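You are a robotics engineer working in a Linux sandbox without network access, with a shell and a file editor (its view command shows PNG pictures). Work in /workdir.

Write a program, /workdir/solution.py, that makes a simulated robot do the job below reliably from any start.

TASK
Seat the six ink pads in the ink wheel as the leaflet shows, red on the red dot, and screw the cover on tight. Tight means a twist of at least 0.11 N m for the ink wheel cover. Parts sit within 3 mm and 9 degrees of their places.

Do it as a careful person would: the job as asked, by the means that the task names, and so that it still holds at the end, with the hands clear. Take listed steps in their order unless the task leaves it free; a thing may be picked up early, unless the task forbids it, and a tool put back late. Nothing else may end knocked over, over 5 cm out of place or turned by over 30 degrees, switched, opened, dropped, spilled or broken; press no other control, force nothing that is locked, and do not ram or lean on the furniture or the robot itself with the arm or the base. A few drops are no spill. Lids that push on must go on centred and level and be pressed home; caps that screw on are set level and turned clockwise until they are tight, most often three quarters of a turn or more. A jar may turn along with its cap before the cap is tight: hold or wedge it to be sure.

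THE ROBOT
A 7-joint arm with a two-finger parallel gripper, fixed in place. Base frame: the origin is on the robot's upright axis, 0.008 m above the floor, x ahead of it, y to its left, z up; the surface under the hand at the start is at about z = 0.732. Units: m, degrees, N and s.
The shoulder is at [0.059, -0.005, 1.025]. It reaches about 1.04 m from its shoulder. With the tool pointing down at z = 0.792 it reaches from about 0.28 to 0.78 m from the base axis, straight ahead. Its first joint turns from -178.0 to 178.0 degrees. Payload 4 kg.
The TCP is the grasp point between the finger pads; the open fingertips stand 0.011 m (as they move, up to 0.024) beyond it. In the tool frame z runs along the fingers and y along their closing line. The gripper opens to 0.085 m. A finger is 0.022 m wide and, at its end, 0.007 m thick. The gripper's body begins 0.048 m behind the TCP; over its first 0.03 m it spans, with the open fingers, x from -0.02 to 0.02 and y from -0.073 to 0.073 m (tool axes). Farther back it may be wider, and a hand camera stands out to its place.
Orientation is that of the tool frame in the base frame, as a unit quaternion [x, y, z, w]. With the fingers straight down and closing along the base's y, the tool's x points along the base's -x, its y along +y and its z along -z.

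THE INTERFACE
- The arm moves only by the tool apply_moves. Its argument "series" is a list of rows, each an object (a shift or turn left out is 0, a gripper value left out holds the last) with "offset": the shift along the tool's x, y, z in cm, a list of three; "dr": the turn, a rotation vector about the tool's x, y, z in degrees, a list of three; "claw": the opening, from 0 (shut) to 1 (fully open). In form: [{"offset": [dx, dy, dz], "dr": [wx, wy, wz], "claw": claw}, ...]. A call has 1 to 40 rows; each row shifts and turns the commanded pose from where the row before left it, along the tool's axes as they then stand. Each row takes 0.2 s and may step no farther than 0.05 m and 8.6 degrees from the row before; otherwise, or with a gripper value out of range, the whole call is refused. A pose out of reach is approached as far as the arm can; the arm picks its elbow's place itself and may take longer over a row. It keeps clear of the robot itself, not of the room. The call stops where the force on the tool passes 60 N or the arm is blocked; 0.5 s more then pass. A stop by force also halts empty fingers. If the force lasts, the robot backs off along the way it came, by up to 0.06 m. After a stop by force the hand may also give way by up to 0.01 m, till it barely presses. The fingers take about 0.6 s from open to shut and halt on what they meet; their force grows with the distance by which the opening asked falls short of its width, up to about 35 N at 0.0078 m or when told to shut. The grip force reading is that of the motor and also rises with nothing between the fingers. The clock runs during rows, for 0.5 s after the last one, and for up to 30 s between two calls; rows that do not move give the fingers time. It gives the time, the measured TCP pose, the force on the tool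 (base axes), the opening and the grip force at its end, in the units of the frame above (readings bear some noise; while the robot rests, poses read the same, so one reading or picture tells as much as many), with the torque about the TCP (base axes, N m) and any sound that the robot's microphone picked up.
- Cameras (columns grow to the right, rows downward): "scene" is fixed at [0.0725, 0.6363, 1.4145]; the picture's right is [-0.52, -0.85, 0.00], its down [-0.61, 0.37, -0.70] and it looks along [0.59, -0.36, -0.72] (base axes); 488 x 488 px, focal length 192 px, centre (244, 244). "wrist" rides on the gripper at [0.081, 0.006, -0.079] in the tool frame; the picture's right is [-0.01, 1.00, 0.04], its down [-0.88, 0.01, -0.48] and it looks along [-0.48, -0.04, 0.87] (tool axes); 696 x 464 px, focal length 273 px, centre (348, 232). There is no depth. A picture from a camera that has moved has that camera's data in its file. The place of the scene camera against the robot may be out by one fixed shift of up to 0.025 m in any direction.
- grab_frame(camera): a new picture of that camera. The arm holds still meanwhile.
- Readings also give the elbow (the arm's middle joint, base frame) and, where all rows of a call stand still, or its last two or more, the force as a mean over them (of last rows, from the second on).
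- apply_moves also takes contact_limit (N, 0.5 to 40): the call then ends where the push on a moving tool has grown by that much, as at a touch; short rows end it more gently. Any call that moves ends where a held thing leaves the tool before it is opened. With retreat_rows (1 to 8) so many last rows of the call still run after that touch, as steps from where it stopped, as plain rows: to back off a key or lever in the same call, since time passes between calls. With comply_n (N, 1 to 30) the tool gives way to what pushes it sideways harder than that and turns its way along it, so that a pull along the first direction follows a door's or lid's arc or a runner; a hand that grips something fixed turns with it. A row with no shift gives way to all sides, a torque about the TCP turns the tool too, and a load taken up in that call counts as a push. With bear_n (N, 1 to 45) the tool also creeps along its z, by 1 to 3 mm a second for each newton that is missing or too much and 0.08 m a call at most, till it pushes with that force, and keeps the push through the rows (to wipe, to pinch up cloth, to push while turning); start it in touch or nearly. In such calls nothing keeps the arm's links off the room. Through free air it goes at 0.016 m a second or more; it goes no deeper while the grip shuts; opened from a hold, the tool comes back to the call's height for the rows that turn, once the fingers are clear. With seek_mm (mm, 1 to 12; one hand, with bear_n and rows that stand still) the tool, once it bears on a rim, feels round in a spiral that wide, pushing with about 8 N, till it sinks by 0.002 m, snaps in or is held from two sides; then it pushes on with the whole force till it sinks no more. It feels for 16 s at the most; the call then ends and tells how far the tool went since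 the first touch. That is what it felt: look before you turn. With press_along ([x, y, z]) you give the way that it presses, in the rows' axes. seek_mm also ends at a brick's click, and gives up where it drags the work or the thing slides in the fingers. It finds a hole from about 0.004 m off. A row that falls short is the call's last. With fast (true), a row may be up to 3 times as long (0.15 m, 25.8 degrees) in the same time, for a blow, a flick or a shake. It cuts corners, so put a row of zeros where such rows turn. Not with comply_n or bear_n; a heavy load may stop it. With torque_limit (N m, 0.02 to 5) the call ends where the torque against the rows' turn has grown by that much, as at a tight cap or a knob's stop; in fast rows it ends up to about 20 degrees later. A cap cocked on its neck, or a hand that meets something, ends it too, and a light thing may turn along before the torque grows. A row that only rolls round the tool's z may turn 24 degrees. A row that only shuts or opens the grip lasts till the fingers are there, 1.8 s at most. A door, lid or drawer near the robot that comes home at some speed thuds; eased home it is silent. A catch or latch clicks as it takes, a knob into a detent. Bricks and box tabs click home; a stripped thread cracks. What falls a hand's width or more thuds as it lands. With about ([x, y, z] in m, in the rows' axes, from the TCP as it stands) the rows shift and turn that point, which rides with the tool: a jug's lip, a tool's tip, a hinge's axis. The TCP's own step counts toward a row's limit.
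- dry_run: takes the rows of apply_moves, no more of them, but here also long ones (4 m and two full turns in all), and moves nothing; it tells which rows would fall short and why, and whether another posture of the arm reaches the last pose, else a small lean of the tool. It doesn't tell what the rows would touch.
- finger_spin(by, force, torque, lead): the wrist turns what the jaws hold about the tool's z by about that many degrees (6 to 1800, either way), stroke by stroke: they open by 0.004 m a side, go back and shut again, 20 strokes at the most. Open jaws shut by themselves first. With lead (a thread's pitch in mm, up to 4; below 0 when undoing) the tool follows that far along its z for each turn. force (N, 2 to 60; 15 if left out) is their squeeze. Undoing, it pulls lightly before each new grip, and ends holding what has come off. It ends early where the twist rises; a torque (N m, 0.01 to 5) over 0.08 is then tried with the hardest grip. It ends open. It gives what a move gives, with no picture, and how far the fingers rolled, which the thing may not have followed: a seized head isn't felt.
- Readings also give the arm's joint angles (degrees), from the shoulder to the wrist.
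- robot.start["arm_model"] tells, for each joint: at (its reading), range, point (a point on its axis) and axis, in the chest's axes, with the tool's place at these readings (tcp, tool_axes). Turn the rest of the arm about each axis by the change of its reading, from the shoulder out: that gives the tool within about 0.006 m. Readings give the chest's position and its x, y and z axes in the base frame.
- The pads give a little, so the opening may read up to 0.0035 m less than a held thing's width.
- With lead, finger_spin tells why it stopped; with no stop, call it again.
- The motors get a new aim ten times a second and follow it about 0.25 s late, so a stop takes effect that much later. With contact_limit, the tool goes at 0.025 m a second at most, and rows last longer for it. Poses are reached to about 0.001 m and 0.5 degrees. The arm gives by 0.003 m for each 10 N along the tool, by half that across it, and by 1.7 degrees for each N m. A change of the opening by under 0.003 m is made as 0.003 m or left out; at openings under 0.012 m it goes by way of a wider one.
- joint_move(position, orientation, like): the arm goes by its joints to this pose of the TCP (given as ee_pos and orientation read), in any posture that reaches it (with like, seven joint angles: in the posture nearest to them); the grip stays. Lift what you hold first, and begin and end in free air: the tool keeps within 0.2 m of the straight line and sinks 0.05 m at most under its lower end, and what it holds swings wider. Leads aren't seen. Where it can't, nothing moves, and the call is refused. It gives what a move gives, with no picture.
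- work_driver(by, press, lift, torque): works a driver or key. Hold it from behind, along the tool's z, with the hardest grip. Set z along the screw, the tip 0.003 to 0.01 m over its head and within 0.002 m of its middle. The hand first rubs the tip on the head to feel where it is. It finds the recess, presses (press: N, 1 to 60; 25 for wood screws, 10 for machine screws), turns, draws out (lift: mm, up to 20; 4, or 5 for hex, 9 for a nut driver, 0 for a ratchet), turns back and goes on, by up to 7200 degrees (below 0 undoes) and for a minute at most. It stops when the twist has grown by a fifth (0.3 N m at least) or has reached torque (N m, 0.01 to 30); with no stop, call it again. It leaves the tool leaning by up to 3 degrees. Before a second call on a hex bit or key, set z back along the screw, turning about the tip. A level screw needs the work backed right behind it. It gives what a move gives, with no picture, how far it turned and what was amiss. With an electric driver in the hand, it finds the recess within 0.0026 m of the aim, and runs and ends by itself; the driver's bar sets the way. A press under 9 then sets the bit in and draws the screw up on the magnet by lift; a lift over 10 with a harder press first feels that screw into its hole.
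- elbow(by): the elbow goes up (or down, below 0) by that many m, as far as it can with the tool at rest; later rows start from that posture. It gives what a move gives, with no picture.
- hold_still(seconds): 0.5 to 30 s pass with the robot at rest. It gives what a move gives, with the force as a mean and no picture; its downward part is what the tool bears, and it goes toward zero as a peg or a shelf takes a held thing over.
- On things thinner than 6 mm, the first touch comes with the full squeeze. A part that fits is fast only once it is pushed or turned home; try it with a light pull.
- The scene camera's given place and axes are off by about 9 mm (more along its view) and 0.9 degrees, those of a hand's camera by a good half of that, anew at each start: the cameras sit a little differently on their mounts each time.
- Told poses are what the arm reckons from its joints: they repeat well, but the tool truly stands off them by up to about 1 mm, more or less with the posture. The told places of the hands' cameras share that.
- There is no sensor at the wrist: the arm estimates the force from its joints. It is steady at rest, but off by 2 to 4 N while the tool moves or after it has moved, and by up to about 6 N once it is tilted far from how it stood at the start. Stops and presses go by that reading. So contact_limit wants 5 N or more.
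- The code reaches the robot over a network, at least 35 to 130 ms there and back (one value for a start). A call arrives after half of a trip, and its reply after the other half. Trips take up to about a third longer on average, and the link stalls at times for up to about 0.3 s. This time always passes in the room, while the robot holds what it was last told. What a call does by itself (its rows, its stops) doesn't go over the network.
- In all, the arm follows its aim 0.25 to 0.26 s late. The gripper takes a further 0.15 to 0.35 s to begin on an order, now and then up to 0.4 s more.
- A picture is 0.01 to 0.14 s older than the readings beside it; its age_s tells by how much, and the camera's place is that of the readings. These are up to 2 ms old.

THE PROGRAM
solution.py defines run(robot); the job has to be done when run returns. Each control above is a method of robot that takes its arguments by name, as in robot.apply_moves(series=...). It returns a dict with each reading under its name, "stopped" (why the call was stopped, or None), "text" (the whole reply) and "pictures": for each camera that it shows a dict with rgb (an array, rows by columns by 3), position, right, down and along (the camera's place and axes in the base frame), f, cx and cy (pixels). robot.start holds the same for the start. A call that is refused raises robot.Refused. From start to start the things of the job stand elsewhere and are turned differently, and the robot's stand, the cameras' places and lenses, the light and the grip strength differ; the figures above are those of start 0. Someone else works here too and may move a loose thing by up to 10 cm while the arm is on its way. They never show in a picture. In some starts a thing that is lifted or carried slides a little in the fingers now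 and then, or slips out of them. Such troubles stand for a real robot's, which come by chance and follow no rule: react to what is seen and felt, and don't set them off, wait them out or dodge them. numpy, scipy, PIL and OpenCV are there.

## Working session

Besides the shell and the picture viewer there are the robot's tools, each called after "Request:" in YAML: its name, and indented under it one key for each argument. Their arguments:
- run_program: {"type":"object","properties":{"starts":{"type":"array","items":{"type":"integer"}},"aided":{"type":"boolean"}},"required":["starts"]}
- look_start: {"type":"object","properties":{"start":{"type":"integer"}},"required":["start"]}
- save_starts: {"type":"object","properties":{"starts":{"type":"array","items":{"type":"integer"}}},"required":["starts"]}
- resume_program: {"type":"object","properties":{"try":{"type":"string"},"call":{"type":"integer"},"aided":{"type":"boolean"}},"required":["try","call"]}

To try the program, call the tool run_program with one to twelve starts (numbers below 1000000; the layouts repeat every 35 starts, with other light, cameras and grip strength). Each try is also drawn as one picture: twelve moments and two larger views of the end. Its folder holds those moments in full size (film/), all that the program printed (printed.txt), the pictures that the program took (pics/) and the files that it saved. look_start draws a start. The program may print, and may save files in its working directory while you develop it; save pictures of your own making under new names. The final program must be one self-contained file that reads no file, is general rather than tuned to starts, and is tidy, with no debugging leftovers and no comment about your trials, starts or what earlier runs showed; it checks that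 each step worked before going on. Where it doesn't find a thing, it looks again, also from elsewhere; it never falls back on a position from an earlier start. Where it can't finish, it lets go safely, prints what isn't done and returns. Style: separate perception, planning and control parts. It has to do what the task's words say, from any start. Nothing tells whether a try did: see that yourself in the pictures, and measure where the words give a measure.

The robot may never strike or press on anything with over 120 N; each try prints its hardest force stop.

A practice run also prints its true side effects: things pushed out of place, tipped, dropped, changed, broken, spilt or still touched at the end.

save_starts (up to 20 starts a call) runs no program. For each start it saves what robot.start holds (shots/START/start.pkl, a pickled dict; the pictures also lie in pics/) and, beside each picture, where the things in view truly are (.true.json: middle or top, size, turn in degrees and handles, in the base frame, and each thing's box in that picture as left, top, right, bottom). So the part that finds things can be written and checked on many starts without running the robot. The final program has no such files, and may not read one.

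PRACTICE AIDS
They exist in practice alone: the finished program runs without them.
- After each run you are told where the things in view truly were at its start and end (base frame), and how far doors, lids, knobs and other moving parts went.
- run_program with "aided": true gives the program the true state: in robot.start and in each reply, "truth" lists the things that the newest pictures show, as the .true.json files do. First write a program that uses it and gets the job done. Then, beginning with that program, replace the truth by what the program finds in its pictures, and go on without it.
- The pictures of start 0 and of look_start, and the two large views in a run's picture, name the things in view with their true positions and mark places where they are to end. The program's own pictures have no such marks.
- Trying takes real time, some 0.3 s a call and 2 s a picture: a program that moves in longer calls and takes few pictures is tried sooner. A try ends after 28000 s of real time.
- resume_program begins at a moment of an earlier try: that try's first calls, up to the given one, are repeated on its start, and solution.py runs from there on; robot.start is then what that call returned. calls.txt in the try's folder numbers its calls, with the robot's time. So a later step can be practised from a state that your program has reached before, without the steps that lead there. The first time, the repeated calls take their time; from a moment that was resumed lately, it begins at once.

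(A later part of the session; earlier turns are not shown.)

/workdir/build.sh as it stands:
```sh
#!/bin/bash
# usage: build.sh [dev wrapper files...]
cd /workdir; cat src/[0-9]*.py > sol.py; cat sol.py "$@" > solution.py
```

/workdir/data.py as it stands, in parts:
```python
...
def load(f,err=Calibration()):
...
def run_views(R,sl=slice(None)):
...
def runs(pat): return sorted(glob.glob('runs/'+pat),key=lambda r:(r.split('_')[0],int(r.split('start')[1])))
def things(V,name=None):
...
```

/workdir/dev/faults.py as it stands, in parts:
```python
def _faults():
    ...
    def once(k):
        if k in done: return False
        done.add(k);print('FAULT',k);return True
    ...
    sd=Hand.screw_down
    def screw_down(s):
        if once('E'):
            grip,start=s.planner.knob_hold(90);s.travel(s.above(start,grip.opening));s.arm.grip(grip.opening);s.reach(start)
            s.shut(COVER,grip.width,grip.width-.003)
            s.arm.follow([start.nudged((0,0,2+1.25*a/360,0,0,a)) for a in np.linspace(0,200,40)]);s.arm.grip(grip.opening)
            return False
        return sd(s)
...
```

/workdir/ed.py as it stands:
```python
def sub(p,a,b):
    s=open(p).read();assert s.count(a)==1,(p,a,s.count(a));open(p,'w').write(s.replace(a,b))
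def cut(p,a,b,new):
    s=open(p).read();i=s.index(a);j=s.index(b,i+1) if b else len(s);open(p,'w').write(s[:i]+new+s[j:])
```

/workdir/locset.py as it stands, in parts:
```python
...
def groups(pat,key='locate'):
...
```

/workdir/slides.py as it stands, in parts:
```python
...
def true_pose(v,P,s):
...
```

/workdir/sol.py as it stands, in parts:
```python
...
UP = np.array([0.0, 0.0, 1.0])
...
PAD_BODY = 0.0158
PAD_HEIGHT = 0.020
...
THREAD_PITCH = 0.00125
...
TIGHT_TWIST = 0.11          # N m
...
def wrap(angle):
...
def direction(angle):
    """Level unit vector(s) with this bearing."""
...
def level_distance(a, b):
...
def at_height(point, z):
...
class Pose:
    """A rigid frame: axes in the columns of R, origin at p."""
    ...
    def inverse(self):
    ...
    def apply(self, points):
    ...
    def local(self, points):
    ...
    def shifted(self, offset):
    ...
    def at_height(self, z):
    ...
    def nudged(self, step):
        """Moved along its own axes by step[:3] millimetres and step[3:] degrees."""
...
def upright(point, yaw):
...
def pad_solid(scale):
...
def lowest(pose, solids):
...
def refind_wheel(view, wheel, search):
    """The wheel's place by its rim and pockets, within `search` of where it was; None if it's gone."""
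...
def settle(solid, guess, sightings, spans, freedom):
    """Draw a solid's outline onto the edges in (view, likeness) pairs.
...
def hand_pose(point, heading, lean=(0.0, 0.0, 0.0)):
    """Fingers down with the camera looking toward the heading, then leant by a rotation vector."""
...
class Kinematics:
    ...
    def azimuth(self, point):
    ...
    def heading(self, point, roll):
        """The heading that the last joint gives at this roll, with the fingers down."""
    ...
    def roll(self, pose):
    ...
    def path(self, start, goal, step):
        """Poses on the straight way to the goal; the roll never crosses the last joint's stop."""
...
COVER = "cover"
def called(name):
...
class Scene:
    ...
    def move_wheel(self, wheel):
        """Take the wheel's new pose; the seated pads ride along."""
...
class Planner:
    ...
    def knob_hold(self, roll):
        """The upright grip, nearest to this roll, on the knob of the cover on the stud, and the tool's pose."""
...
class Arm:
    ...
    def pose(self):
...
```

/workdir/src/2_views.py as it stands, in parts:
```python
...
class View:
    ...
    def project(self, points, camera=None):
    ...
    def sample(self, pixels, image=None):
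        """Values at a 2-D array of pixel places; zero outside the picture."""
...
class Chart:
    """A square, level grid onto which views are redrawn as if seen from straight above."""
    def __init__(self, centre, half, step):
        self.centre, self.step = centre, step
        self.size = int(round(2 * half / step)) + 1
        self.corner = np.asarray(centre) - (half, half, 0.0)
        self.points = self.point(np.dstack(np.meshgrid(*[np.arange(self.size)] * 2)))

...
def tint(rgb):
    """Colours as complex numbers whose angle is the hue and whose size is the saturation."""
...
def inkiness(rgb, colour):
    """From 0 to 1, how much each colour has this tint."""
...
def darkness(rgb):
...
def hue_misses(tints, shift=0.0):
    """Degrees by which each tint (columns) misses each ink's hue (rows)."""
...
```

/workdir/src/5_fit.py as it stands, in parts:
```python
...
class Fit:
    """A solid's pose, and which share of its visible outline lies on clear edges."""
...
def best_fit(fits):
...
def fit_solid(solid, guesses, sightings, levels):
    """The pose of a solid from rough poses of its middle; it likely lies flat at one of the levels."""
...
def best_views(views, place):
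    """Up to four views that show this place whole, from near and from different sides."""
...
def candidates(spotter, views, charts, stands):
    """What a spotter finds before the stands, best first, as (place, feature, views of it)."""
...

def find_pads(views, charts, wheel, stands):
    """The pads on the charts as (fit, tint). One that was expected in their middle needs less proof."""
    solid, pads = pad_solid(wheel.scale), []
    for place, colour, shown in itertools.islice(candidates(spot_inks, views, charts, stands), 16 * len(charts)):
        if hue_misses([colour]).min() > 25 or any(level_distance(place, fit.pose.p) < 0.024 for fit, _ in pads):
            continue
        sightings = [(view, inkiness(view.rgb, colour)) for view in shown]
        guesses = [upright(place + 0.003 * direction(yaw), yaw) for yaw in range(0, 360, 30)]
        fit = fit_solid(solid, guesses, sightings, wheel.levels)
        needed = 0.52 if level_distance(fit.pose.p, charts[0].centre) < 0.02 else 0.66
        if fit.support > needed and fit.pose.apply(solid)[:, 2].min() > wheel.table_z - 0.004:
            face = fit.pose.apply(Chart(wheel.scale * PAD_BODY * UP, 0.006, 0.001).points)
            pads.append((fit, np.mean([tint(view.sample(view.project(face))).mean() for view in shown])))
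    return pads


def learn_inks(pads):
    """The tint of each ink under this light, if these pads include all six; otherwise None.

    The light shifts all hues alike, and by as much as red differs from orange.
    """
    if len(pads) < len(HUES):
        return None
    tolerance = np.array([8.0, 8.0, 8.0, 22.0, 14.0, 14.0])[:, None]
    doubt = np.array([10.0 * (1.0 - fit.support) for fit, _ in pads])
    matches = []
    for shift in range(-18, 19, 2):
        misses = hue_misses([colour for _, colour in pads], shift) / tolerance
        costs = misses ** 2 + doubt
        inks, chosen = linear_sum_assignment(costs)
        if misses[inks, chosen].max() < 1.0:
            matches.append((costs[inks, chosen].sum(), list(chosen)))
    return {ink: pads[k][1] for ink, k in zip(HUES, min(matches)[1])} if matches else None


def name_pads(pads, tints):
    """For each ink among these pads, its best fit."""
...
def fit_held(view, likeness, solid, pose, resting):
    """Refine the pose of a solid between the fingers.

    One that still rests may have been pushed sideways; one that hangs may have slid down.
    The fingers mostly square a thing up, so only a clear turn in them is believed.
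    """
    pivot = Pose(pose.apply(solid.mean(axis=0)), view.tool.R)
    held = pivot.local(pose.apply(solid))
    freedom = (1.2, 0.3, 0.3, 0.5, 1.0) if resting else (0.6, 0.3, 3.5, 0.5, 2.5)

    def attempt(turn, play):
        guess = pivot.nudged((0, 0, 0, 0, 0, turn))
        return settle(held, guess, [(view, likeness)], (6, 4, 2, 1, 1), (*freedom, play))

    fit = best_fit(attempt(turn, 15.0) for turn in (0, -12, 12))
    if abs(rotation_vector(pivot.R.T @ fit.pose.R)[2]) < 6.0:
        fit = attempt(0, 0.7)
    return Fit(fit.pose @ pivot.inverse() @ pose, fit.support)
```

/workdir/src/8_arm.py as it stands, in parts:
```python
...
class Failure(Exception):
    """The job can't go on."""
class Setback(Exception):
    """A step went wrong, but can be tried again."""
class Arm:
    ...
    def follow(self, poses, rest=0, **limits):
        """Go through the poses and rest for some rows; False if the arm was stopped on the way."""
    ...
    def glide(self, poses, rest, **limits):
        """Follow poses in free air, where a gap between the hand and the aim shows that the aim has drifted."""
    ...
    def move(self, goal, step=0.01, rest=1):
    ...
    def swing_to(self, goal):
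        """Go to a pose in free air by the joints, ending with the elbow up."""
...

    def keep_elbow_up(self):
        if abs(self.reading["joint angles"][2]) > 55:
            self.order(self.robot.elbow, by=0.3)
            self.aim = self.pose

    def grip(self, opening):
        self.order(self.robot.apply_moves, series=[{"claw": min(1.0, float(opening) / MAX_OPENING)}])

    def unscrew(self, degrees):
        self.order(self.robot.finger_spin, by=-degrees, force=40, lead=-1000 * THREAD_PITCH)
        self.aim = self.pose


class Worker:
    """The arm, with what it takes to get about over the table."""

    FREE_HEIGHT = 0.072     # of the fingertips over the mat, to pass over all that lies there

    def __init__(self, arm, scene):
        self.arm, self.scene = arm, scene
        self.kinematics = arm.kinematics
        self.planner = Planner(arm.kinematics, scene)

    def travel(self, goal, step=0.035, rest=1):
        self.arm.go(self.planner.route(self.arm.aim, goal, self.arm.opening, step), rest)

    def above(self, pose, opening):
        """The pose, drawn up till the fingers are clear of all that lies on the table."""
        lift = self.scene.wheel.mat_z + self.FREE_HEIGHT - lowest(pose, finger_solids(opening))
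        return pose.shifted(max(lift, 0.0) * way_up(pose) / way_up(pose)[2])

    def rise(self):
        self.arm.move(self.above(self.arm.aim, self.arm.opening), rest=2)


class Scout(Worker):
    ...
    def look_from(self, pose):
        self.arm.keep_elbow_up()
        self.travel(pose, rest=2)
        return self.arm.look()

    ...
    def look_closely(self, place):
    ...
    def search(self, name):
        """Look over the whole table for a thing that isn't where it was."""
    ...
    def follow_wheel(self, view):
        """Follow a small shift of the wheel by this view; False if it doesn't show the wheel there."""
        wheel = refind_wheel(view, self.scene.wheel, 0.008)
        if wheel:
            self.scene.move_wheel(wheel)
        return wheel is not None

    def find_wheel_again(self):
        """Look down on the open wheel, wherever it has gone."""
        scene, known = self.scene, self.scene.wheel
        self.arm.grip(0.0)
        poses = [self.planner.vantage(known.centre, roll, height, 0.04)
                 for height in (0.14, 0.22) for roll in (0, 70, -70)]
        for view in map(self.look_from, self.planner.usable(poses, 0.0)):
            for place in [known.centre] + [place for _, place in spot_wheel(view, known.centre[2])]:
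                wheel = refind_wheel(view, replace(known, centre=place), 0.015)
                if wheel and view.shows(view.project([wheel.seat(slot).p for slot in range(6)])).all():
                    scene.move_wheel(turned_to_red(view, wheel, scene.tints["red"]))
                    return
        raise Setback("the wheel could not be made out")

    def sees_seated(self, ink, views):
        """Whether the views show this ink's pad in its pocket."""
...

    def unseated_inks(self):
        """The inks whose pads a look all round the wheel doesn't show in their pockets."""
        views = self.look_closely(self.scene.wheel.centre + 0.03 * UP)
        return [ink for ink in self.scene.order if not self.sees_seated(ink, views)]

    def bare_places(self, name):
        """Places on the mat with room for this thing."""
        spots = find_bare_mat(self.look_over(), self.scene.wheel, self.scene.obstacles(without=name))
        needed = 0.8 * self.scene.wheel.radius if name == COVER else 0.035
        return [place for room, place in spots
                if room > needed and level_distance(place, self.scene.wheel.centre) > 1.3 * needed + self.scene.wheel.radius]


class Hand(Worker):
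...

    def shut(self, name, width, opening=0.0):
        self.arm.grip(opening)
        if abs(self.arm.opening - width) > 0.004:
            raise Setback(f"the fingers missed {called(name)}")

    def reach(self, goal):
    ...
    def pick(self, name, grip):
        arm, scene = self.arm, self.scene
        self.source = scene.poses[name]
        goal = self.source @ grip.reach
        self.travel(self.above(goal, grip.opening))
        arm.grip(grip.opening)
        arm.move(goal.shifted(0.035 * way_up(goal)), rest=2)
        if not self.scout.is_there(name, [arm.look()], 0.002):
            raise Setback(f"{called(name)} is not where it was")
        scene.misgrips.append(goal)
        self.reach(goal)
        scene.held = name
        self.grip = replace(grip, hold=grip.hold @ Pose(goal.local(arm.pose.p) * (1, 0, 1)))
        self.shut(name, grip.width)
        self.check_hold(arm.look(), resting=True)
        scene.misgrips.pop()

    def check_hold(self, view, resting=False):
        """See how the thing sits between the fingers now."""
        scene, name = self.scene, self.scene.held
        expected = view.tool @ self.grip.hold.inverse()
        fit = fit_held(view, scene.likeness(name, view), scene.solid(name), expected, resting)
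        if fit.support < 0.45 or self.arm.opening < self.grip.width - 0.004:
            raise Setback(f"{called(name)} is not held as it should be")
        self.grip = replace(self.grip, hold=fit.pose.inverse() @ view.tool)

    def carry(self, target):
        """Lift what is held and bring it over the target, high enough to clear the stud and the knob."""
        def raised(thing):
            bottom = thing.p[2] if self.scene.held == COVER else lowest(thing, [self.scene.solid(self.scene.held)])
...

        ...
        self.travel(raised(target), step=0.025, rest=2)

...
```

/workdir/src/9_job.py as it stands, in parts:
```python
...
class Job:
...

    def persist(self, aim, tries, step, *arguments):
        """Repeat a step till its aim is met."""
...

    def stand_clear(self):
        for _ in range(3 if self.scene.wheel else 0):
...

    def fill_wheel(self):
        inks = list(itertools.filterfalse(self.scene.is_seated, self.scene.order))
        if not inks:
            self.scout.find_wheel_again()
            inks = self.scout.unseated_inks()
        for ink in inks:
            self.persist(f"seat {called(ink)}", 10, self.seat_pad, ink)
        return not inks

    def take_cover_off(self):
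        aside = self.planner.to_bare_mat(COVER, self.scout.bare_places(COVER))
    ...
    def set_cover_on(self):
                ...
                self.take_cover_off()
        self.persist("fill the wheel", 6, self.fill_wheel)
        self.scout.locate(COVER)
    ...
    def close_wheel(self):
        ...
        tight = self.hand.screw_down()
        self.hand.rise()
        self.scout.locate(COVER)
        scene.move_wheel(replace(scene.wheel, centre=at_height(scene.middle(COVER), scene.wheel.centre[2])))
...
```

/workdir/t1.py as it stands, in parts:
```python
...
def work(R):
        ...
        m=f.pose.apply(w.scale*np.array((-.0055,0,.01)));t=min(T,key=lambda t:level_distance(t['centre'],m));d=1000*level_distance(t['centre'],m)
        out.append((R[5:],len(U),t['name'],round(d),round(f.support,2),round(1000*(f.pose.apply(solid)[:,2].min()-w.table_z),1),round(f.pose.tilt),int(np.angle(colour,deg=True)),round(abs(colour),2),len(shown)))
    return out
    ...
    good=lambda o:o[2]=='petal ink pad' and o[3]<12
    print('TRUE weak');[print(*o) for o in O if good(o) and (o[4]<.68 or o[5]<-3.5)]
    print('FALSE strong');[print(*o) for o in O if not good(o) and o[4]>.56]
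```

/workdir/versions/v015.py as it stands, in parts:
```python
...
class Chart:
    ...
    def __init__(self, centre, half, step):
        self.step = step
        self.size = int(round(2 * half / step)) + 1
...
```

```bash
cd /workdir && cat > t.py <<'E'
from ed import *
sub('src/2_views.py','self.centre, self.step = centre, step','self.step = step')
cut('src/5_fit.py','def find_pads','def learn_inks','''def face_tint(pose, views, scale):
    """The tint of a pad's top in these views; None if it isn't of one even colour, as ink is."""
    face = pose.apply(scale * Chart(PAD_BODY * UP, 0.006, 0.001).points)
    patches = [view.sample(view.project(face)) for view in views]
    spreads = [np.ptp(np.percentile(darkness(patch), (5, 95))) for patch in patches]
    return tint(np.array(patches)).mean() if np.median(spreads) < 0.3 else None


def find_pads(views, charts, wheel, stands):
    """The pads on the charts as (fit, tint)."""
    def is_new(place):
        return all(level_distance(place, fit.pose.p) > 0.022 for fit, _ in pads)

    solid, pads = pad_solid(wheel.scale), []
    for place, colour, shown in itertools.islice(candidates(spot_inks, views, charts, stands), 16 * len(charts)):
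        if hue_misses([colour]).min() > 25 or not is_new(place):
            continue
        sightings = [(view, inkiness(view.rgb, colour)) for view in shown]
        guesses = [upright(place + 0.003 * direction(yaw), yaw) for yaw in range(0, 360, 30)]
        fit = fit_solid(solid, guesses, sightings, wheel.levels)
        sunk = wheel.table_z - lowest(fit.pose, [solid])
        colour = face_tint(fit.pose, shown, wheel.scale)
        if fit.support > 0.53 and sunk < (0.009 if fit.pose.tilt < 25 else 0.004) and colour:
            pads.append((fit, colour))
    return pads


''')
E
python t.py; ./build.sh; cat > loc_eval.py <<'E'
from locset import *
import sys,sol
from multiprocessing import Pool
class A: kinematics=None
def work(pat):
    out=[];f0=face_tint
    for R,k,V,sc in groups(pat):
        if V[0].tag=='cover' or not V[0].truth: continue
        w=sc.wheel;place=np.mean([v.tool.p for v in V],0);T=things(V,'petal ink pad')
        z=w.mat_z+.009*w.scale
        P=find_pads(V,[Chart(at_height(place,z+r),.15,.002) for r in (0,.014,.028)],w,sc.stands);N=name_pads(P,sc.tints)
        if V[0].tag not in N: out.append((R[5:],k,V[0].tag,True,None))
        for ink,f in N.items():
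            m=f.pose.apply(w.scale*np.array((-.0055,0,.01)));t=min(T,key=lambda t:level_distance(t['centre'],m))
            face = f.pose.apply(w.scale * Chart(PAD_BODY * UP, 0.006, 0.001).points)
            sp=np.median([np.ptp(np.percentile(darkness(v.sample(v.project(face))), (5, 95))) for v in best_views(V,f.pose.p+.01*UP)] or [0])
            out.append((R[5:],k,ink,ink==V[0].tag,np.array([1000*np.linalg.norm(t['centre']-m),f.support,abs(wrap(f.pose.yaw-t['yaw']-90)),abs(f.pose.tilt-t['tilt']),sp])))
    return out
if __name__=='__main__':
    cv2.setNumThreads(1)
    O=sum(Pool(2).map(work,[R[5:] for R in runs(sys.argv[1])],1),[])
    for o in O:
        e=o[4]
        if e is None or (o[3] and (e[0]>2.2 or e[1]<.66 or e[2]>5 or e[3]>7 or e[4]>.15)) or (not o[3] and (e[0]>10 or (e[0]>3 and e[1]>.82))): print(*o)
    E=np.array([o[4] for o in O if o[3] and o[4] is not None]);print(len(E),np.percentile(E,[1,50,99],axis=0).T)
E
time OMP_NUM_THREADS=1 python survey_eval.py '01[13-7]*'; time OMP_NUM_THREADS=1 python loc_eval.py '01[5-7]*'
```

```text
011_start2 6 err 4.6 sup 0.82 yaw 5 [] True 0.9724891387773754
011_start3 6 err 1.4 sup 0.68 yaw 1 [] True 0.9379262392434277
011_start5 6 err 2.2 sup 0.63 yaw 2 [] True 0.9657174359351656
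011_start10 6 err 2.0 sup 0.85 yaw 2 [] True None
011_start18 5 err 1.6 sup 0.88 yaw 2 [] False 0.9866085262413389
011_start19 6 err 3.6 sup 0.80 yaw 3 [] True 0.9779609499467652
011_start21 6 err 1.1 sup 0.79 yaw 4 [] True None
013_start2 6 err 4.6 sup 0.76 yaw 6 [] True 0.9700657576368318
013_start8 6 err 2.5 sup 0.84 yaw 1 [] True 0.8846540327056256
014_start2 6 err 4.5 sup 0.76 yaw 4 [] True 0.9725154147550432
015_start4 6 err 1.6 sup 0.81 yaw 1 [] False 0.9050507198952732
015_start5 6 err 2.2 sup 0.70 yaw 2 [] True 0.9812428124184575
015_start10 6 err 1.6 sup 0.72 yaw 2 [] True 0.9610403398637617
015_start14 8 err 1.5 sup 0.80 yaw 1 [] True 0.9621285681991409
016_start10 6 err 2.0 sup 0.72 yaw 2 [] True 0.9710959634604536
016_start17 8 err 9.9 sup 0.67 yaw 145 [] True 0.956552635377518
016_start18 5 err 2.3 sup 0.86 yaw 4 [] False 0.97837416012586
016_start19 6 err 3.4 sup 0.78 yaw 2 [] True 0.9814531327851878
016_start23 6 err 3.1 sup 0.77 yaw 5 [] True 0.9700343145474778
016_start24 7 err 1.0 sup 0.85 yaw 2 [] True 0.9783982353713231
016_start25 6 err 3.2 sup 0.69 yaw 3 [] True 0.9492281906022048
017_start28 7 err 1.3 sup 0.78 yaw 3 [] True 0.9669318009026977
017_start30 5 err 1.9 sup 0.86 yaw 2 [] False 0.9264700110551956
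017_start31 7 err 1.4 sup 0.83 yaw 1 [] True 0.9393918859947309
47 [[0.206 0.43  1.057 2.253 4.484]
 [0.691 0.777 0.897 0.957 0.967]
 [0.006 0.049 0.616 3.237 4.924]]
015_start1 46 green True [1.061 0.646 1.896 0.    0.031]
015_start1 57 green True [0.783 0.634 1.866 0.    0.033]
015_start1 77 orange False [ 3.575  0.845  4.313 10.917  0.127]
015_start4 61 green True [1.235 0.77  2.515 3.113 0.184]
015_start6 39 blue True [1.427 0.9   5.547 4.129 0.126]
015_start7 25 orange True [0.588 0.933 0.396 0.    0.166]
015_start7 46 blue False [148.822   0.533  94.425  12.224   0.   ]
015_start7 46 green True [1.217 0.804 0.483 0.    0.157]
015_start11 18 orange False [ 10.794   0.535 159.301  16.      0.372]
015_start11 46 blue True [0.662 0.847 1.73  5.54  0.152]
015_start14 18 purple False [ 10.732   0.564 146.262   0.      0.197]
015_start15 18 red True [0.562 0.859 0.49  3.007 0.159]
015_start15 46 orange False [ 21.372   0.534 107.163  19.548   0.027]
016_start1 32 yellow True None
016_start1 57 green True [0.934 0.643 1.6   0.    0.035]
016_start1 66 green True [1.09  0.62  2.741 0.    0.036]
016_start1 77 green True [0.867 0.629 1.775 0.    0.038]
016_start1 91 orange False [ 3.874  0.826  5.426 11.841  0.136]
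016_start18 48 blue True None
016_start18 59 blue True [0.766 0.962 0.522 0.    0.164]
016_start21 36 yellow True None
016_start22 37 yellow True [1.114 0.661 0.405 0.    0.155]
016_start22 40 yellow True None
016_start23 47 green True [1.522 0.774 5.221 4.785 0.059]
016_start24 32 yellow True [0.685 0.946 0.019 0.    0.156]
016_start25 47 orange False [ 5.358  0.844 28.933 11.365  0.045]
016_start25 54 blue True [1.506 0.815 0.95  0.    0.163]
017_start30 47 yellow True [0.458 0.825 0.546 0.    0.181]
017_start31 73 green True [1.134 0.896 0.248 0.    0.176]
017_start31 73 blue False [ 3.308  0.925  6.649 10.     0.165]
017_start31 100 blue True [1.064 0.91  0.118 0.685 0.177]
017_start31 130 blue True [1.356 0.935 0.585 0.729 0.159]
017_start31 140 blue True [0.536 0.916 0.216 1.077 0.157]
212 [[0.223 0.847 1.667]
 [0.635 0.917 0.969]
 [0.011 0.464 2.935]
 [0.    0.    4.976]
 [0.031 0.079 0.176]]
real	1m53.167s
user	3m36.235s
sys	0m1.719s

real	4m12.255s
user	7m37.411s
sys	0m1.588s
```

```bash
cd /workdir && cat > t.py <<'E'
from ed import *
sub('src/5_fit.py','Chart(PAD_BODY * UP, 0.006, 0.001)','Chart(PAD_HEIGHT * UP, 0.005, 0.001)')
sub('src/5_fit.py','fit.support > 0.53','fit.support > 0.57')
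sub('src/5_fit.py','''    def is_new(place):
        return all(level_distance(place, fit.pose.p) > 0.022 for fit, _ in pads)

''','')
sub('src/5_fit.py','or not is_new(place):','or any(level_distance(place, fit.pose.p) < 0.024 for fit, _ in pads):')
sub('loc_eval.py','Chart(PAD_BODY * UP, 0.006, 0.001)','Chart(PAD_HEIGHT * UP, 0.005, 0.001)')
sub('t1.py',',len(shown)))',',len(shown),round(float(np.median([np.ptp(np.percentile(darkness(v.sample(v.project(f.pose.apply(w.scale*Chart(PAD_HEIGHT*UP,.005,.001).points)))),(5,95))) for v in shown])),2)))')
sub('t1.py','(o[4]<.68 or o[5]<-3.5)','o[3]<6 and o[-1]>.15')
E
python t.py; ./build.sh; OMP_NUM_THREADS=1 python t1.py; python heldview.py 017_start31:77,78 016_start19:65
```

```text
TRUE weak
FALSE strong
011_start5 4 thumb nut 6 0.58 -4.3 18 36 0.51 2 1.46
011_start10 13 thumb nut 6 0.65 1.1 0 42 0.51 4 1.46
011_start10 13 clamp frame 59 0.66 -8.4 53 -143 0.36 3 0.14
011_start10 4 thumb nut 6 0.85 1.1 0 42 0.51 2 1.59
011_start10 4 letter e block 3 0.63 7.6 0 17 0.24 2 0.8
011_start12 13 thumb nut 5 0.57 1.1 0 36 0.55 4 1.44
011_start12 4 thumb nut 5 0.6 -5.8 18 36 0.55 3 1.46
011_start15 13 project board 138 0.66 -10.1 36 31 0.33 3 0.25
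011_start15 13 project board 142 0.64 -11.4 35 31 0.32 3 0.25
011_start21 4 thumb nut 5 0.64 1.1 0 45 0.61 3 1.81
015_start6 15 clamp frame 67 0.71 -7.7 60 -146 0.32 4 0.07
015_start6 6 thumb nut 5 0.58 1.1 0 50 0.5 3 1.11
015_start10 15 thumb nut 3 0.77 -9.6 19 42 0.51 4 1.63
015_start10 15 clamp frame 62 0.58 -8.6 51 -143 0.36 4 0.11
015_start10 6 thumb nut 6 0.73 1.1 0 42 0.52 3 1.65
015_start11 15 thumb nut 3 0.59 -9.4 21 42 0.6 4 1.21
015_start12 15 thumb nut 5 0.66 -5.9 22 36 0.54 4 1.22
015_start12 6 thumb nut 5 0.75 -4.6 18 36 0.55 4 1.43
015_start15 15 project board 139 0.65 -12.3 35 31 0.33 3 0.3
015_start15 15 project board 141 0.63 -11.9 35 31 0.32 3 0.26
015_start15 6 project board 136 0.59 -6.2 35 31 0.33 2 0.31
016_start10 15 thumb nut 6 0.65 1.1 0 42 0.51 4 1.51
016_start10 15 clamp frame 63 0.58 -9.3 51 -143 0.36 4 0.13
016_start10 6 thumb nut 4 0.74 -8.5 17 42 0.51 3 1.58
016_start21 6 thumb nut 6 0.64 1.1 0 45 0.6 4 1.77
016_start22 15 thumb nut 7 0.57 -6.9 21 36 0.51 4 1.55
016_start23 15 type holder 184 0.6 -15.6 40 40 0.32 3 0.14
016_start23 15 type holder 187 0.58 -15.5 38 40 0.31 3 0.17
016_start23 6 type holder 179 0.67 -5.0 41 40 0.32 2 0.14
```

View /workdir/t.png

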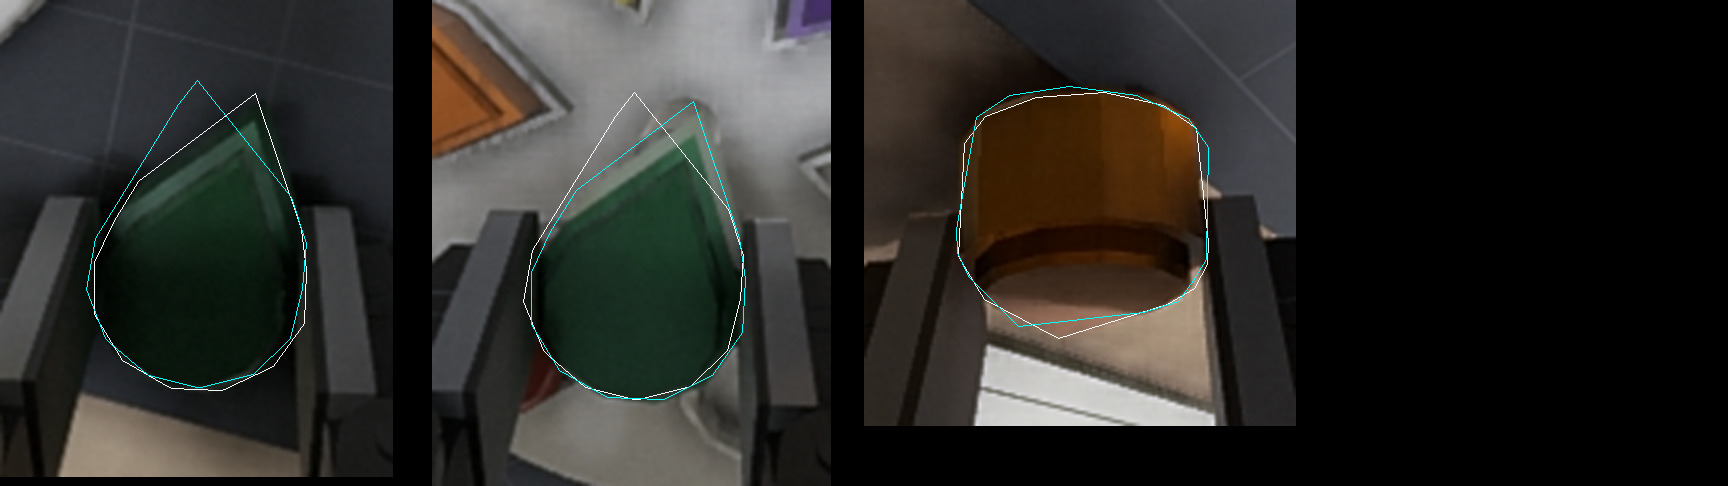

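```bash
cd /workdir && cat > t.py <<'E'
from slides import *
for R,k in cases:
    V,w=run_views(R,slice(k,k+1));v=V[0]
    if v.tag=='cover': continue
    order,tints=pickle.load(open(R+'/stock.pkl','rb'))
    p0,R0,p1,R1=pickle.load(open(R+'/held%03d.pkl'%k,'rb'))
    a=true_pose(v,Pose(p0,R0),w.scale);b=true_pose(v,Pose(p1,R1),w.scale)
    if abs(a[3])>3.5 or abs(b[3])>3.5 or abs(a[2]-Pose(p1,R1).tilt)>5:
        pose=Pose(p0,R0);solid=pad_solid(w.scale);pivot = Pose(pose.apply(solid.mean(axis=0)), v.tool.R);held = pivot.local(pose.apply(solid))
        at=lambda t,pl:settle(held,pivot.nudged((0,0,0,0,0,t)),[(v,inkiness(v.rgb,tints[v.tag]))],(6,4,2,1,1),(1.2,.3,.3,.5,1,pl))
        print(R,k,v.tag,'yaw %.0f %.0f'%(a[3],b[3]),'tilt',a[2],round(Pose(p1,R1).tilt),[round(at(*x).support,2) for x in ((0,.7),(0,15),(-12,15),(12,15))])
print(len(cases))
E
python t.py
```

```text
runs/013_start8 22 red yaw -0 -0 tilt 2 12 [np.float64(0.86), np.float64(0.86), np.float64(0.85), np.float64(0.86)]
runs/013_start8 23 red yaw -0 -0 tilt 14 2 [np.float64(0.74), np.float64(0.77), np.float64(0.83), np.float64(0.7)]
runs/013_start8 36 yellow yaw 4 4 tilt 15 9 [np.float64(0.75), np.float64(0.72), np.float64(0.64), np.float64(0.74)]
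runs/013_start8 37 yellow yaw 6 6 tilt 10 0 [np.float64(0.79), np.float64(0.83), np.float64(0.78), np.float64(0.76)]
runs/014_start9 29 orange yaw -3 -2 tilt 12 7 [np.float64(0.78), np.float64(0.78), np.float64(0.78), np.float64(0.7)]
runs/015_start6 43 blue yaw -5 -5 tilt 17 13 [np.float64(0.77), np.float64(0.77), np.float64(0.78), np.float64(0.75)]
runs/015_start11 50 blue yaw 2 1 tilt 21 14 [np.float64(0.73), np.float64(0.78), np.float64(0.78), np.float64(0.78)]
runs/015_start11 51 blue yaw -1 -1 tilt 7 1 [np.float64(0.79), np.float64(0.8), np.float64(0.79), np.float64(0.81)]
runs/015_start15 23 red yaw 1 1 tilt 8 1 [np.float64(0.94), np.float64(0.94), np.float64(0.94), np.float64(0.94)]
runs/016_start17 22 red yaw 0 6 tilt 18 12 [np.float64(0.68), np.float64(0.75), np.float64(0.76), np.float64(0.67)]
runs/016_start17 23 red yaw 6 6 tilt 2 0 [np.float64(0.7), np.float64(0.7), np.float64(0.72), np.float64(0.67)]
runs/016_start17 24 red yaw 6 6 tilt 2 0 [np.float64(0.73), np.float64(0.74), np.float64(0.73), np.float64(0.75)]
runs/016_start17 25 red yaw 6 6 tilt 2 0 [np.float64(0.72), np.float64(0.78), np.float64(0.72), np.float64(0.79)]
runs/016_start17 26 red yaw 6 6 tilt 2 0 [np.float64(0.77), np.float64(0.78), np.float64(0.74), np.float64(0.74)]
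runs/016_start18 70 green yaw 2 2 tilt 17 11 [np.float64(0.93), np.float64(0.93), np.float64(0.93), np.float64(0.93)]
runs/016_start18 71 green yaw 1 1 tilt 7 0 [np.float64(0.85), np.float64(0.87), np.float64(0.86), np.float64(0.87)]
runs/016_start19 65 orange yaw 2 -9 tilt 19 25 [np.float64(0.18), np.float64(0.22), np.float64(0.11), np.float64(0.26)]
runs/016_start21 58 purple yaw 0 -8 tilt 0 0 [np.float64(0.8), np.float64(0.74), np.float64(0.74), np.float64(0.76)]
runs/016_start21 59 purple yaw -8 -1 tilt 0 0 [np.float64(0.75), np.float64(0.72), np.float64(0.77), np.float64(0.76)]
runs/016_start23 51 green yaw 4 3 tilt 19 15 [np.float64(0.7), np.float64(0.94), np.float64(0.95), np.float64(0.94)]
runs/016_start25 37 orange yaw 0 6 tilt 0 0 [np.float64(0.48), np.float64(0.59), np.float64(0.51), np.float64(0.47)]
runs/016_start25 38 orange yaw 7 6 tilt 0 1 [np.float64(0.68), np.float64(0.77), np.float64(0.69), np.float64(0.73)]
runs/017_start31 36 orange yaw 2 -5 tilt 16 19 [np.float64(0.74), np.float64(0.78), np.float64(0.78), np.float64(0.79)]
runs/017_start31 37 orange yaw -6 -5 tilt 7 0 [np.float64(0.77), np.float64(0.8), np.float64(0.79), np.float64(0.79)]
runs/017_start31 77 green yaw 2 22 tilt 0 1 [np.float64(0.65), np.float64(0.65), np.float64(0.69), np.float64(0.68)]
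runs/017_start31 78 green yaw 22 2 tilt 1 5 [np.float64(0.67), np.float64(0.7), np.float64(0.74), np.float64(0.75)]
561
```

```bash
cd /workdir && cat > t.py <<'E'
from ed import *
sub('src/5_fit.py','np.median(spreads) < 0.3 ','np.median(spreads) < 0.45 ')
cut('src/5_fit.py','    fit = best_fit(attempt(turn, 15.0)','    return Fit(fit.pose @ pivot','''    square, turned = attempt(0, 0.7), best_fit(attempt(turn, 15.0) for turn in (0, -12, 12))
    fit = turned if turned.support > square.support + 0.15 else square
''')
A='src/8_arm.py'
cut(A,'''        if fit.support < 0.45 or''','''    def carry''','''        if self.arm.opening < self.grip.width - 0.004:
            raise Setback(f"{called(name)} is slipping out")
        if fit.support > 0.45:
            self.grip = replace(self.grip, hold=fit.pose.inverse() @ view.tool)

''')
cut(A,'''        wheel = refind_wheel(view, self.scene.wheel, 0.008)''','''    def find_wheel_again''','''        wheel = refind_wheel(view, self.scene.wheel, 0.008)
        if wheel is None or level_distance(wheel.centre, self.scene.wheel.centre) > 0.01:
            return False
        self.scene.move_wheel(wheel)
        return True

''')
cut(A,'''    def unseated_inks''','''    def bare_places''','''    def unseated_inks(self):
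        """The inks whose pockets lack their pads; those that should be in are looked at afresh."""
        seated = list(filter(self.scene.is_seated, self.scene.order))
        if seated:
            self.find_wheel_again()
            views = self.look_closely(self.scene.wheel.centre + 0.03 * UP)
            seated = [ink for ink in seated if self.sees_seated(ink, views)]
        return [ink for ink in self.scene.order if ink not in seated]

''')
cut(A,'''    def keep_elbow_up''','''    def grip(self''','''    def unwind(self):
        """Raise the elbow where it has sunk, and swing back high up where the arm has run into its stops."""
        if abs(self.reading["joint angles"][2]) > 55:
            self.order(self.robot.elbow, by=0.3)
            self.aim = self.pose
        joints = np.abs(self.reading["joint angles"])
        if joints[2] > 75 or joints[6] > 172:
            point = self.aim.p + 0.2 * UP - 0.1 * direction(self.kinematics.azimuth(self.aim.p))
            self.glide(self.kinematics.path(self.aim, Pose(point, self.aim.R), 0.02), rest=1)
            self.swing_to(hand_pose(point, self.kinematics.heading(point, 0.0)))

''')
sub(A,'self.arm.keep_elbow_up()','self.arm.unwind()')
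cut(A,'''
    def unscrew(self, degrees)''','''

class Worker''','')
cut(A,'''    def screw_down''',None,'''    def straddle_knob(self, roll):
        """Bring the open fingers down round the knob of the cover on the stud."""
        self.grip, start = self.planner.knob_hold(roll)
        self.travel(self.above(start, self.grip.opening))
        self.arm.grip(self.grip.opening)
        self.reach(start)

    def ease_off(self):
        """Open the fingers and return the twist that goes with that.

        The twist's reading wanders as the arm moves, so only this change is trusted.
        """
        twist = self.arm.twist
        self.arm.grip(self.grip.opening)
        return twist - self.arm.twist

    def stroke(self, degrees):
        """Turn the knob clockwise by so much, with a grip that slips before the wheel does; True if it resists."""
        arm, scene = self.arm, self.scene
        self.grip, start = self.planner.knob_hold(degrees / 2)
        arm.move(start)
        self.shut(COVER, self.grip.width - 0.003)
        helix = [start.nudged((0, 0, 1000 * (self.PRESS + THREAD_PITCH * angle / 360), 0, 0, angle))
                 for angle in np.linspace(0.0, degrees, 40)]
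        stopped = not arm.follow(helix, torque_limit=0.25)
        turned = self.kinematics.roll(start) - self.kinematics.roll(arm.pose)
        cover = scene.poses[COVER].nudged((0, 0, -1000 * THREAD_PITCH * turned / 360, 0, 0, -turned))
        scene.poses[COVER] = cover.at_height(max(cover.p[2], scene.wheel.centre[2]))
        return self.ease_off() > TIGHT_TWIST or stopped

    def pull_tight(self):
        """Turn on degree by degree with the hardest grip; True if the twist gets well past tight."""
        arm, slack = self.arm, self.arm.twist
        self.shut(COVER)
        arm.follow([arm.aim.shifted(-self.PRESS * UP)], rest=1)
        for _ in range(8):
            arm.follow([arm.aim.nudged((0, 0, 0, 0, 0, 1.0))], rest=1)
            if arm.twist - slack > 3 * TIGHT_TWIST:
                break
        return self.ease_off() > 2 * TIGHT_TWIST

    def screw_down(self):
        """Turn the cover clockwise, stroke by stroke; True once it has twice proved tight."""
        self.straddle_knob(self.STROKE / 2)
        proofs = 0
        for _ in range(18):
            proofs += self.stroke(self.STROKE) and self.pull_tight()
            if proofs == 2:
                break
        self.rise()
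        return proofs == 2

    def unscrew(self):
        """Back off a cover that has jammed near the top of its thread."""
        self.straddle_knob(-self.STROKE / 2)
        for _ in range(4):
            self.stroke(-self.STROKE)
        self.rise()


''')
sub(A,'''    def shut(self, name, width, opening=0.0):
        self.arm.grip(opening)
        if abs(self.arm.opening - width) > 0.004:''','''    def shut(self, name, opening=0.0):
        self.arm.grip(opening)
        if abs(self.arm.opening - self.grip.width) > 0.004:''')
sub(A,'self.shut(name, grip.width)','self.shut(name)')
J='src/9_job.py'
cut(J,'''    def fill_wheel''','''    def take_cover_off''','''    def fill_wheel(self):
        inks = self.scout.unseated_inks()
        for ink in inks:
            if not self.attempt(f"seat {called(ink)}", 4, self.seat_pad, ink):
                break
        return not inks

''')
cut(J,'''    def persist''','''    def stand_clear''','''    def attempt(self, aim, tries, step, *arguments):
        """Repeat a step till its aim is met; False if the tries run out."""
        for _ in range(tries):
            try:
                if step(*arguments):
                    return True
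            except Setback as setback:
                print(f"Trying again to {aim}: {setback}.")
                self.stand_clear()
        return False

    def persist(self, aim, tries, step):
        if not self.attempt(aim, tries, step):
            raise Failure(f"could not {aim}")

''')
sub(J,'''        self.hand.rise()
''','')
sub(J,'"fill the wheel", 6','"fill the wheel", 5')
cut('dev/faults.py',"            grip,start=s.planner","            return False","            s.straddle_knob(90);s.stroke(180);s.stroke(90);s.rise()\n")
E
python t.py; ./build.sh dev/rec.py dev/faults.py dev/trace.py; python - <<'E'
import glob,re
import numpy as np
for f in sorted(glob.glob('/workdir/runs/01[4-6]*/moves.txt')):
    Q=np.array([eval(re.search(r'q (\[.*?\])',l).group(1)) for l in open(f) if ' q [' in l]);E=[eval(re.search(r'q (\[.*?\])',l).group(1))[2] for l in open(f) if ' elbow ' in l]
    m=abs(Q).max(0)
    if m[2]>68 or m[6]>160: print(f[14:-10],m,E)
E
```

```text
014_start13 [ 44  71  69 115  54  89 150] [13, -21, -7]
014_start2 [122  74  80 122  44  96 143] [22]
015_start14 [125  72  86 122  49  95 150] [23]
015_start16 [132  69  72 108  58  86 150] [26, -8, 26]
015_start6 [ 75  70  75 122  68  90 163] [13]
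016_start1 [ 64  72  73 114  63  89 148] [18, -11]
016_start18 [ 49  68  89 133  56  86 149] [12, -17, 36]
016_start21 [125  73  69 109  53  94 149] [20]
```

Request:
run_program:
  starts: [28,30,31,32]
  aided: true

```text
start 28: the program ran to its end; ended at 978 s after 481 calls; force stops 0; side effects: none; picture: runs/018_start28/film.png
truly, at the start (base frame, m): ink wheel base middle [0.257, -0.552, 0.769], turned -174.0 degrees; petal ink pad middle [0.111, -0.548, 0.758], turned -88.0 degrees; petal ink pad middle [0.083, -0.688, 0.756], turned -132.0 degrees; petal ink pad middle [0.226, -0.429, 0.751], turned -61.0 degrees; petal ink pad middle [-0.002, -0.661, 0.751], turned 5.0 degrees; petal ink pad middle [0.055, -0.573, 0.758], turned 35.0 degrees; petal ink pad middle [0.004, -0.453, 0.751], turned 170.0 degrees; ink wheel cover middle [0.446, -0.585, 0.771], turned 106.0 degrees; project board middle [0.272, -0.563, 0.745], turned 178.0 degrees; letter o block middle [-0.062, -0.465, 0.764], turned -178.0 degrees; letter k block middle [-0.063, -0.521, 0.764], turned 171.0 degrees; letter e block middle [-0.065, -0.577, 0.764], turned -180.0 degrees; letter t block middle [-0.113, -0.464, 0.764], turned -173.0 degrees; heart block middle [-0.115, -0.52, 0.764], turned 175.0 degrees; letter y block middle [-0.116, -0.576, 0.764], turned -176.0 degrees; thumb nut middle [-0.104, -0.635, 0.754], turned -2.0 degrees
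truly, at the end (base frame, m): ink wheel base middle [0.257, -0.552, 0.769], turned -174.0 degrees; petal ink pad middle [0.262, -0.598, 0.769], turned -174.0 degrees; petal ink pad middle [0.22, -0.579, 0.769], turned 125.0 degrees; petal ink pad middle [0.215, -0.533, 0.769], turned 67.0 degrees; petal ink pad middle [0.253, -0.506, 0.769], turned 7.0 degrees; petal ink pad middle [0.295, -0.524, 0.769], turned -54.0 degrees; petal ink pad middle [0.3, -0.571, 0.769], turned -114.0 degrees; ink wheel cover middle [0.257, -0.552, 0.783], turned 133.0 degrees; project board middle [0.272, -0.564, 0.745], turned 178.0 degrees; ink wheel leaflet middle [0.2, -0.84, 0.884], turned -180.0 degrees; letter k block middle [-0.063, -0.521, 0.764], turned 171.0 degrees; letter e block middle [-0.065, -0.577, 0.764], turned -180.0 degrees; letter o block middle [-0.062, -0.465, 0.764], turned -178.0 degrees; heart block middle [-0.115, -0.52, 0.764], turned 175.0 degrees; thumb nut middle [-0.104, -0.635, 0.754], turned -2.0 degrees; letter y block middle [-0.116, -0.576, 0.764], turned -176.0 degrees
FAULT A
Trying again to seat the red pad: the wheel was not seen in its place.
FAULT C
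FAULT B
Trying again to seat the purple pad: the wheel was not seen in its place.
FAULT E
Done: clockwise from the red dot sit red, orange, yellow, green, purple, blue, and the cover is tight.

start 30: the program ran to its end; ended at 912 s after 497 calls; force stops 0; side effects: none; picture: runs/018_start30/film.png
truly, at the start (base frame, m): ink wheel base middle [0.587, 0.183, 0.773], turned -91.0 degrees; petal ink pad middle [0.583, 0.034, 0.762], turned 155.0 degrees; petal ink pad middle [0.479, 0.169, 0.762], turned -179.0 degrees; petal ink pad middle [0.478, -0.116, 0.762], turned 146.0 degrees; petal ink pad middle [0.724, 0.098, 0.76], turned -103.0 degrees; petal ink pad middle [0.652, 0.007, 0.762], turned -135.0 degrees; petal ink pad middle [0.729, -0.02, 0.758], turned -13.0 degrees; ink wheel cover middle [0.578, 0.368, 0.774], turned 86.0 degrees; letter o block middle [0.494, -0.141, 0.768], turned -86.0 degrees; project board middle [0.59, 0.182, 0.749], turned -90.0 degrees; letter k block middle [0.553, -0.141, 0.768], turned -97.0 degrees; letter e block middle [0.613, -0.142, 0.768], turned -88.0 degrees; letter t block middle [0.494, -0.195, 0.768], turned -81.0 degrees; heart block middle [0.553, -0.195, 0.768], turned -93.0 degrees; letter y block middle [0.612, -0.196, 0.768], turned -84.0 degrees; thumb nut middle [0.674, -0.181, 0.758], turned 90.0 degrees
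truly, at the end (base frame, m): ink wheel base middle [0.587, 0.183, 0.773], turned -90.0 degrees; petal ink pad middle [0.635, 0.182, 0.773], turned -90.0 degrees; petal ink pad middle [0.61, 0.142, 0.773], turned -151.0 degrees; petal ink pad middle [0.563, 0.142, 0.773], turned 149.0 degrees; ink wheel cover middle [0.553, 0.005, 0.774], turned 60.0 degrees; letter o block middle [0.494, -0.141, 0.768], turned -86.0 degrees; letter k block middle [0.553, -0.141, 0.768], turned -97.0 degrees; letter t block middle [0.494, -0.195, 0.768], turned -81.0 degrees; heart block middle [0.553, -0.195, 0.768], turned -93.0 degrees; letter e block middle [0.613, -0.142, 0.768], turned -88.0 degrees; project board middle [0.59, 0.182, 0.749], turned -90.0 degrees; letter y block middle [0.612, -0.196, 0.768], turned -84.0 degrees; thumb nut middle [0.674, -0.181, 0.758], turned 90.0 degrees
FAULT A
Trying again to seat the red pad: the wheel was not seen in its place.
FAULT C
Trying again to seat the purple pad: the purple pad is not where it was.
FAULT B
Trying again to seat the blue pad: the wheel was not seen in its place.
FAULT E
Stopped: the cover is nowhere to be seen. Not done: screwing the cover on tight.

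start 31: the program ran to its end; ended at 986 s after 485 calls; force stops 0; side effects: none; picture: runs/018_start31/film.png
truly, at the start (base frame, m): ink wheel base middle [0.645, 0.207, 0.77], turned -79.0 degrees; petal ink pad middle [0.773, 0.14, 0.757], turned 94.0 degrees; petal ink pad middle [0.771, 0.061, 0.755], turned 105.0 degrees; petal ink pad middle [0.399, 0.165, 0.75], turned 80.0 degrees; petal ink pad middle [0.632, 0.007, 0.757], turned 46.0 degrees; petal ink pad middle [0.621, 0.06, 0.757], turned 78.0 degrees; petal ink pad middle [0.482, -0.006, 0.753], turned 99.0 degrees; ink wheel cover middle [0.719, 0.403, 0.771], turned -27.0 degrees; letter t block middle [0.522, -0.141, 0.761], turned -87.0 degrees; heart block middle [0.579, -0.147, 0.761], turned -99.0 degrees; letter o block middle [0.527, -0.088, 0.761], turned -92.0 degrees; letter k block middle [0.585, -0.094, 0.761], turned -103.0 degrees; letter y block middle [0.637, -0.153, 0.761], turned -90.0 degrees; type holder middle [0.551, -0.325, 0.763], turned -96.0 degrees; letter e block middle [0.643, -0.1, 0.761], turned -94.0 degrees; project board middle [0.594, -0.329, 0.742], turned -96.0 degrees
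truly, at the end (base frame, m): ink wheel base middle [0.645, 0.207, 0.77], turned -79.0 degrees; petal ink pad middle [0.697, 0.217, 0.77], turned -79.0 degrees; petal ink pad middle [0.68, 0.166, 0.77], turned -141.0 degrees; petal ink pad middle [0.628, 0.157, 0.77], turned 161.0 degrees; petal ink pad middle [0.593, 0.198, 0.77], turned 101.0 degrees; petal ink pad middle [0.611, 0.248, 0.77], turned 40.0 degrees; petal ink pad middle [0.663, 0.258, 0.77], turned -20.0 degrees; ink wheel cover middle [0.645, 0.207, 0.785], turned 141.0 degrees; project board middle [0.654, 0.228, 0.742], turned -96.0 degrees; ink wheel leaflet middle [0.929, 0.189, 0.874], turned -94.0 degrees; letter k block middle [0.585, -0.094, 0.761], turned -103.0 degrees; letter e block middle [0.643, -0.1, 0.761], turned -94.0 degrees; letter o block middle [0.527, -0.088, 0.761], turned -92.0 degrees; heart block middle [0.579, -0.147, 0.761], turned -99.0 degrees; thumb nut middle [0.7, -0.145, 0.752], turned 84.0 degrees; letter y block middle [0.637, -0.153, 0.761], turned -90.0 degrees
FAULT A
Trying again to seat the red pad: the wheel was not seen in its place.
FAULT C
FAULT B
Trying again to seat the green pad: the wheel was not seen in its place.
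FAULT E
Done: clockwise from the red dot sit red, orange, yellow, purple, green, blue, and the cover is tight.

start 32: the program ran to its end; ended at 1070 s after 531 calls; force stops 0; side effects: none; picture: runs/018_start32/film.png
truly, at the start (base frame, m): ink wheel base middle [0.584, 0.397, 0.771], turned -98.0 degrees; petal ink pad middle [0.592, 0.199, 0.759], turned -40.0 degrees; petal ink pad middle [0.731, 0.24, 0.756], turned -59.0 degrees; petal ink pad middle [0.432, 0.06, 0.752], turned -100.0 degrees; petal ink pad middle [0.392, 0.205, 0.752], turned 102.0 degrees; petal ink pad middle [0.717, 0.164, 0.759], turned 116.0 degrees; petal ink pad middle [0.698, 0.33, 0.759], turned -22.0 degrees; ink wheel cover middle [0.598, 0.613, 0.772], turned 114.0 degrees; type holder middle [0.571, -0.178, 0.766], turned -88.0 degrees; letter t block middle [0.517, -0.006, 0.765], turned -79.0 degrees; heart block middle [0.573, -0.003, 0.765], turned -91.0 degrees; letter o block middle [0.514, 0.046, 0.765], turned -84.0 degrees; project board middle [0.614, -0.176, 0.746], turned -88.0 degrees; letter y block middle [0.63, -0.001, 0.765], turned -82.0 degrees; letter k block middle [0.571, 0.048, 0.765], turned -95.0 degrees; clamp frame middle [0.684, -0.173, 0.764], turned -88.0 degrees
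truly, at the end (base frame, m): ink wheel base middle [0.584, 0.397, 0.771], turned -98.0 degrees; petal ink pad middle [0.632, 0.39, 0.771], turned -98.0 degrees; petal ink pad middle [0.602, 0.352, 0.771], turned -159.0 degrees; petal ink pad middle [0.553, 0.358, 0.771], turned 142.0 degrees; petal ink pad middle [0.536, 0.404, 0.771], turned 82.0 degrees; petal ink pad middle [0.565, 0.442, 0.771], turned 22.0 degrees; petal ink pad middle [0.613, 0.436, 0.771], turned -38.0 degrees; ink wheel cover middle [0.584, 0.397, 0.785], turned 171.0 degrees; project board middle [0.59, 0.392, 0.746], turned -88.0 degrees; ink wheel leaflet middle [0.866, 0.407, 0.868], turned -90.0 degrees; letter k block middle [0.571, 0.048, 0.765], turned -95.0 degrees; letter o block middle [0.514, 0.046, 0.765], turned -84.0 degrees; letter e block middle [0.628, 0.051, 0.765], turned -86.0 degrees; heart block middle [0.573, -0.003, 0.765], turned -91.0 degrees; letter t block middle [0.517, -0.006, 0.765], turned -79.0 degrees; letter y block middle [0.63, -0.001, 0.765], turned -82.0 degrees
FAULT A
Trying again to seat the red pad: the wheel was not seen in its place.
FAULT C
Trying again to seat the yellow pad: stopped in row 9: the held thing left the tool; the commanded pose is now the measured one.
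FAULT B
Trying again to seat the green pad: the wheel was not seen in its place.
FAULT E
Done: clockwise from the red dot sit red, orange, yellow, blue, green, purple, and the cover is tight.
```

```bash
cd /workdir && tail -12 runs/018_start30/log.txt | cut -c1-140; grep PIC runs/018_start30/moves.txt | tail -28 | cut -c1-70 | head -8
```

```text
423 v129  there cover 0.98 [ 0.2 -0.2  0.   0.   0.   0.4]
426 v130   held 0.94 [ 0.1 -0.1 -0.   0.  -0.   0. ] w 28.0
431 v130  lower gap 0.6 [-0.6  0.1 -0.6  0.1  0.1  0.1] [-1.7, 0.9, 2.9]
436 v131  rim (array([ 0. , -0.3]), 0.0)
436 v131 again [586.7 181.4 763.2] -0.7
443 v134  there red 0.87 [ 0.8  0.   0.  -0.   0.   0.4]
443 v134  there orange 0.66 [-0.4  0.3  0.   0.   0.  -0.7]
443 v134  there yellow 0.82 [0.3 0.1 0.  0.  0.  0.3]
443 v134  there purple 0.67 [ 0.2 -0.6  0.  -0.   0.  -0.9]
443 v134  there blue 0.81 [ 0.5 -0.7  0.  -0.   0.   0.8]
443 v134  there green 0.69 [ 0.4 -0.2  0.  -0.   0.  -1.2]
494 v157 >> Stopped: the cover is nowhere to be seen. Not done: screwing the cover on tight.
439 PIC 132 look<look_from<look_closely<unseated_inks<fill_wheel<attem
441 PIC 133 look<look_from<look_closely<unseated_inks<fill_wheel<attem
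443 PIC 134 look<look_from<look_closely<unseated_inks<fill_wheel<attem
446 PIC 135 look<look_from<look_closely<locate<g<set_cover_on<attempt<
448 PIC 136 look<look_from<look_closely<locate<g<set_cover_on<attempt<
450 PIC 137 look<look_from<look_closely<locate<g<set_cover_on<attempt<
453 PIC 138 look<look_from<look_over<search<g<locate<g<set_cover_on<at
455 PIC 139 look<look_from<look_over<search<g<locate<g<set_cover_on<at
```

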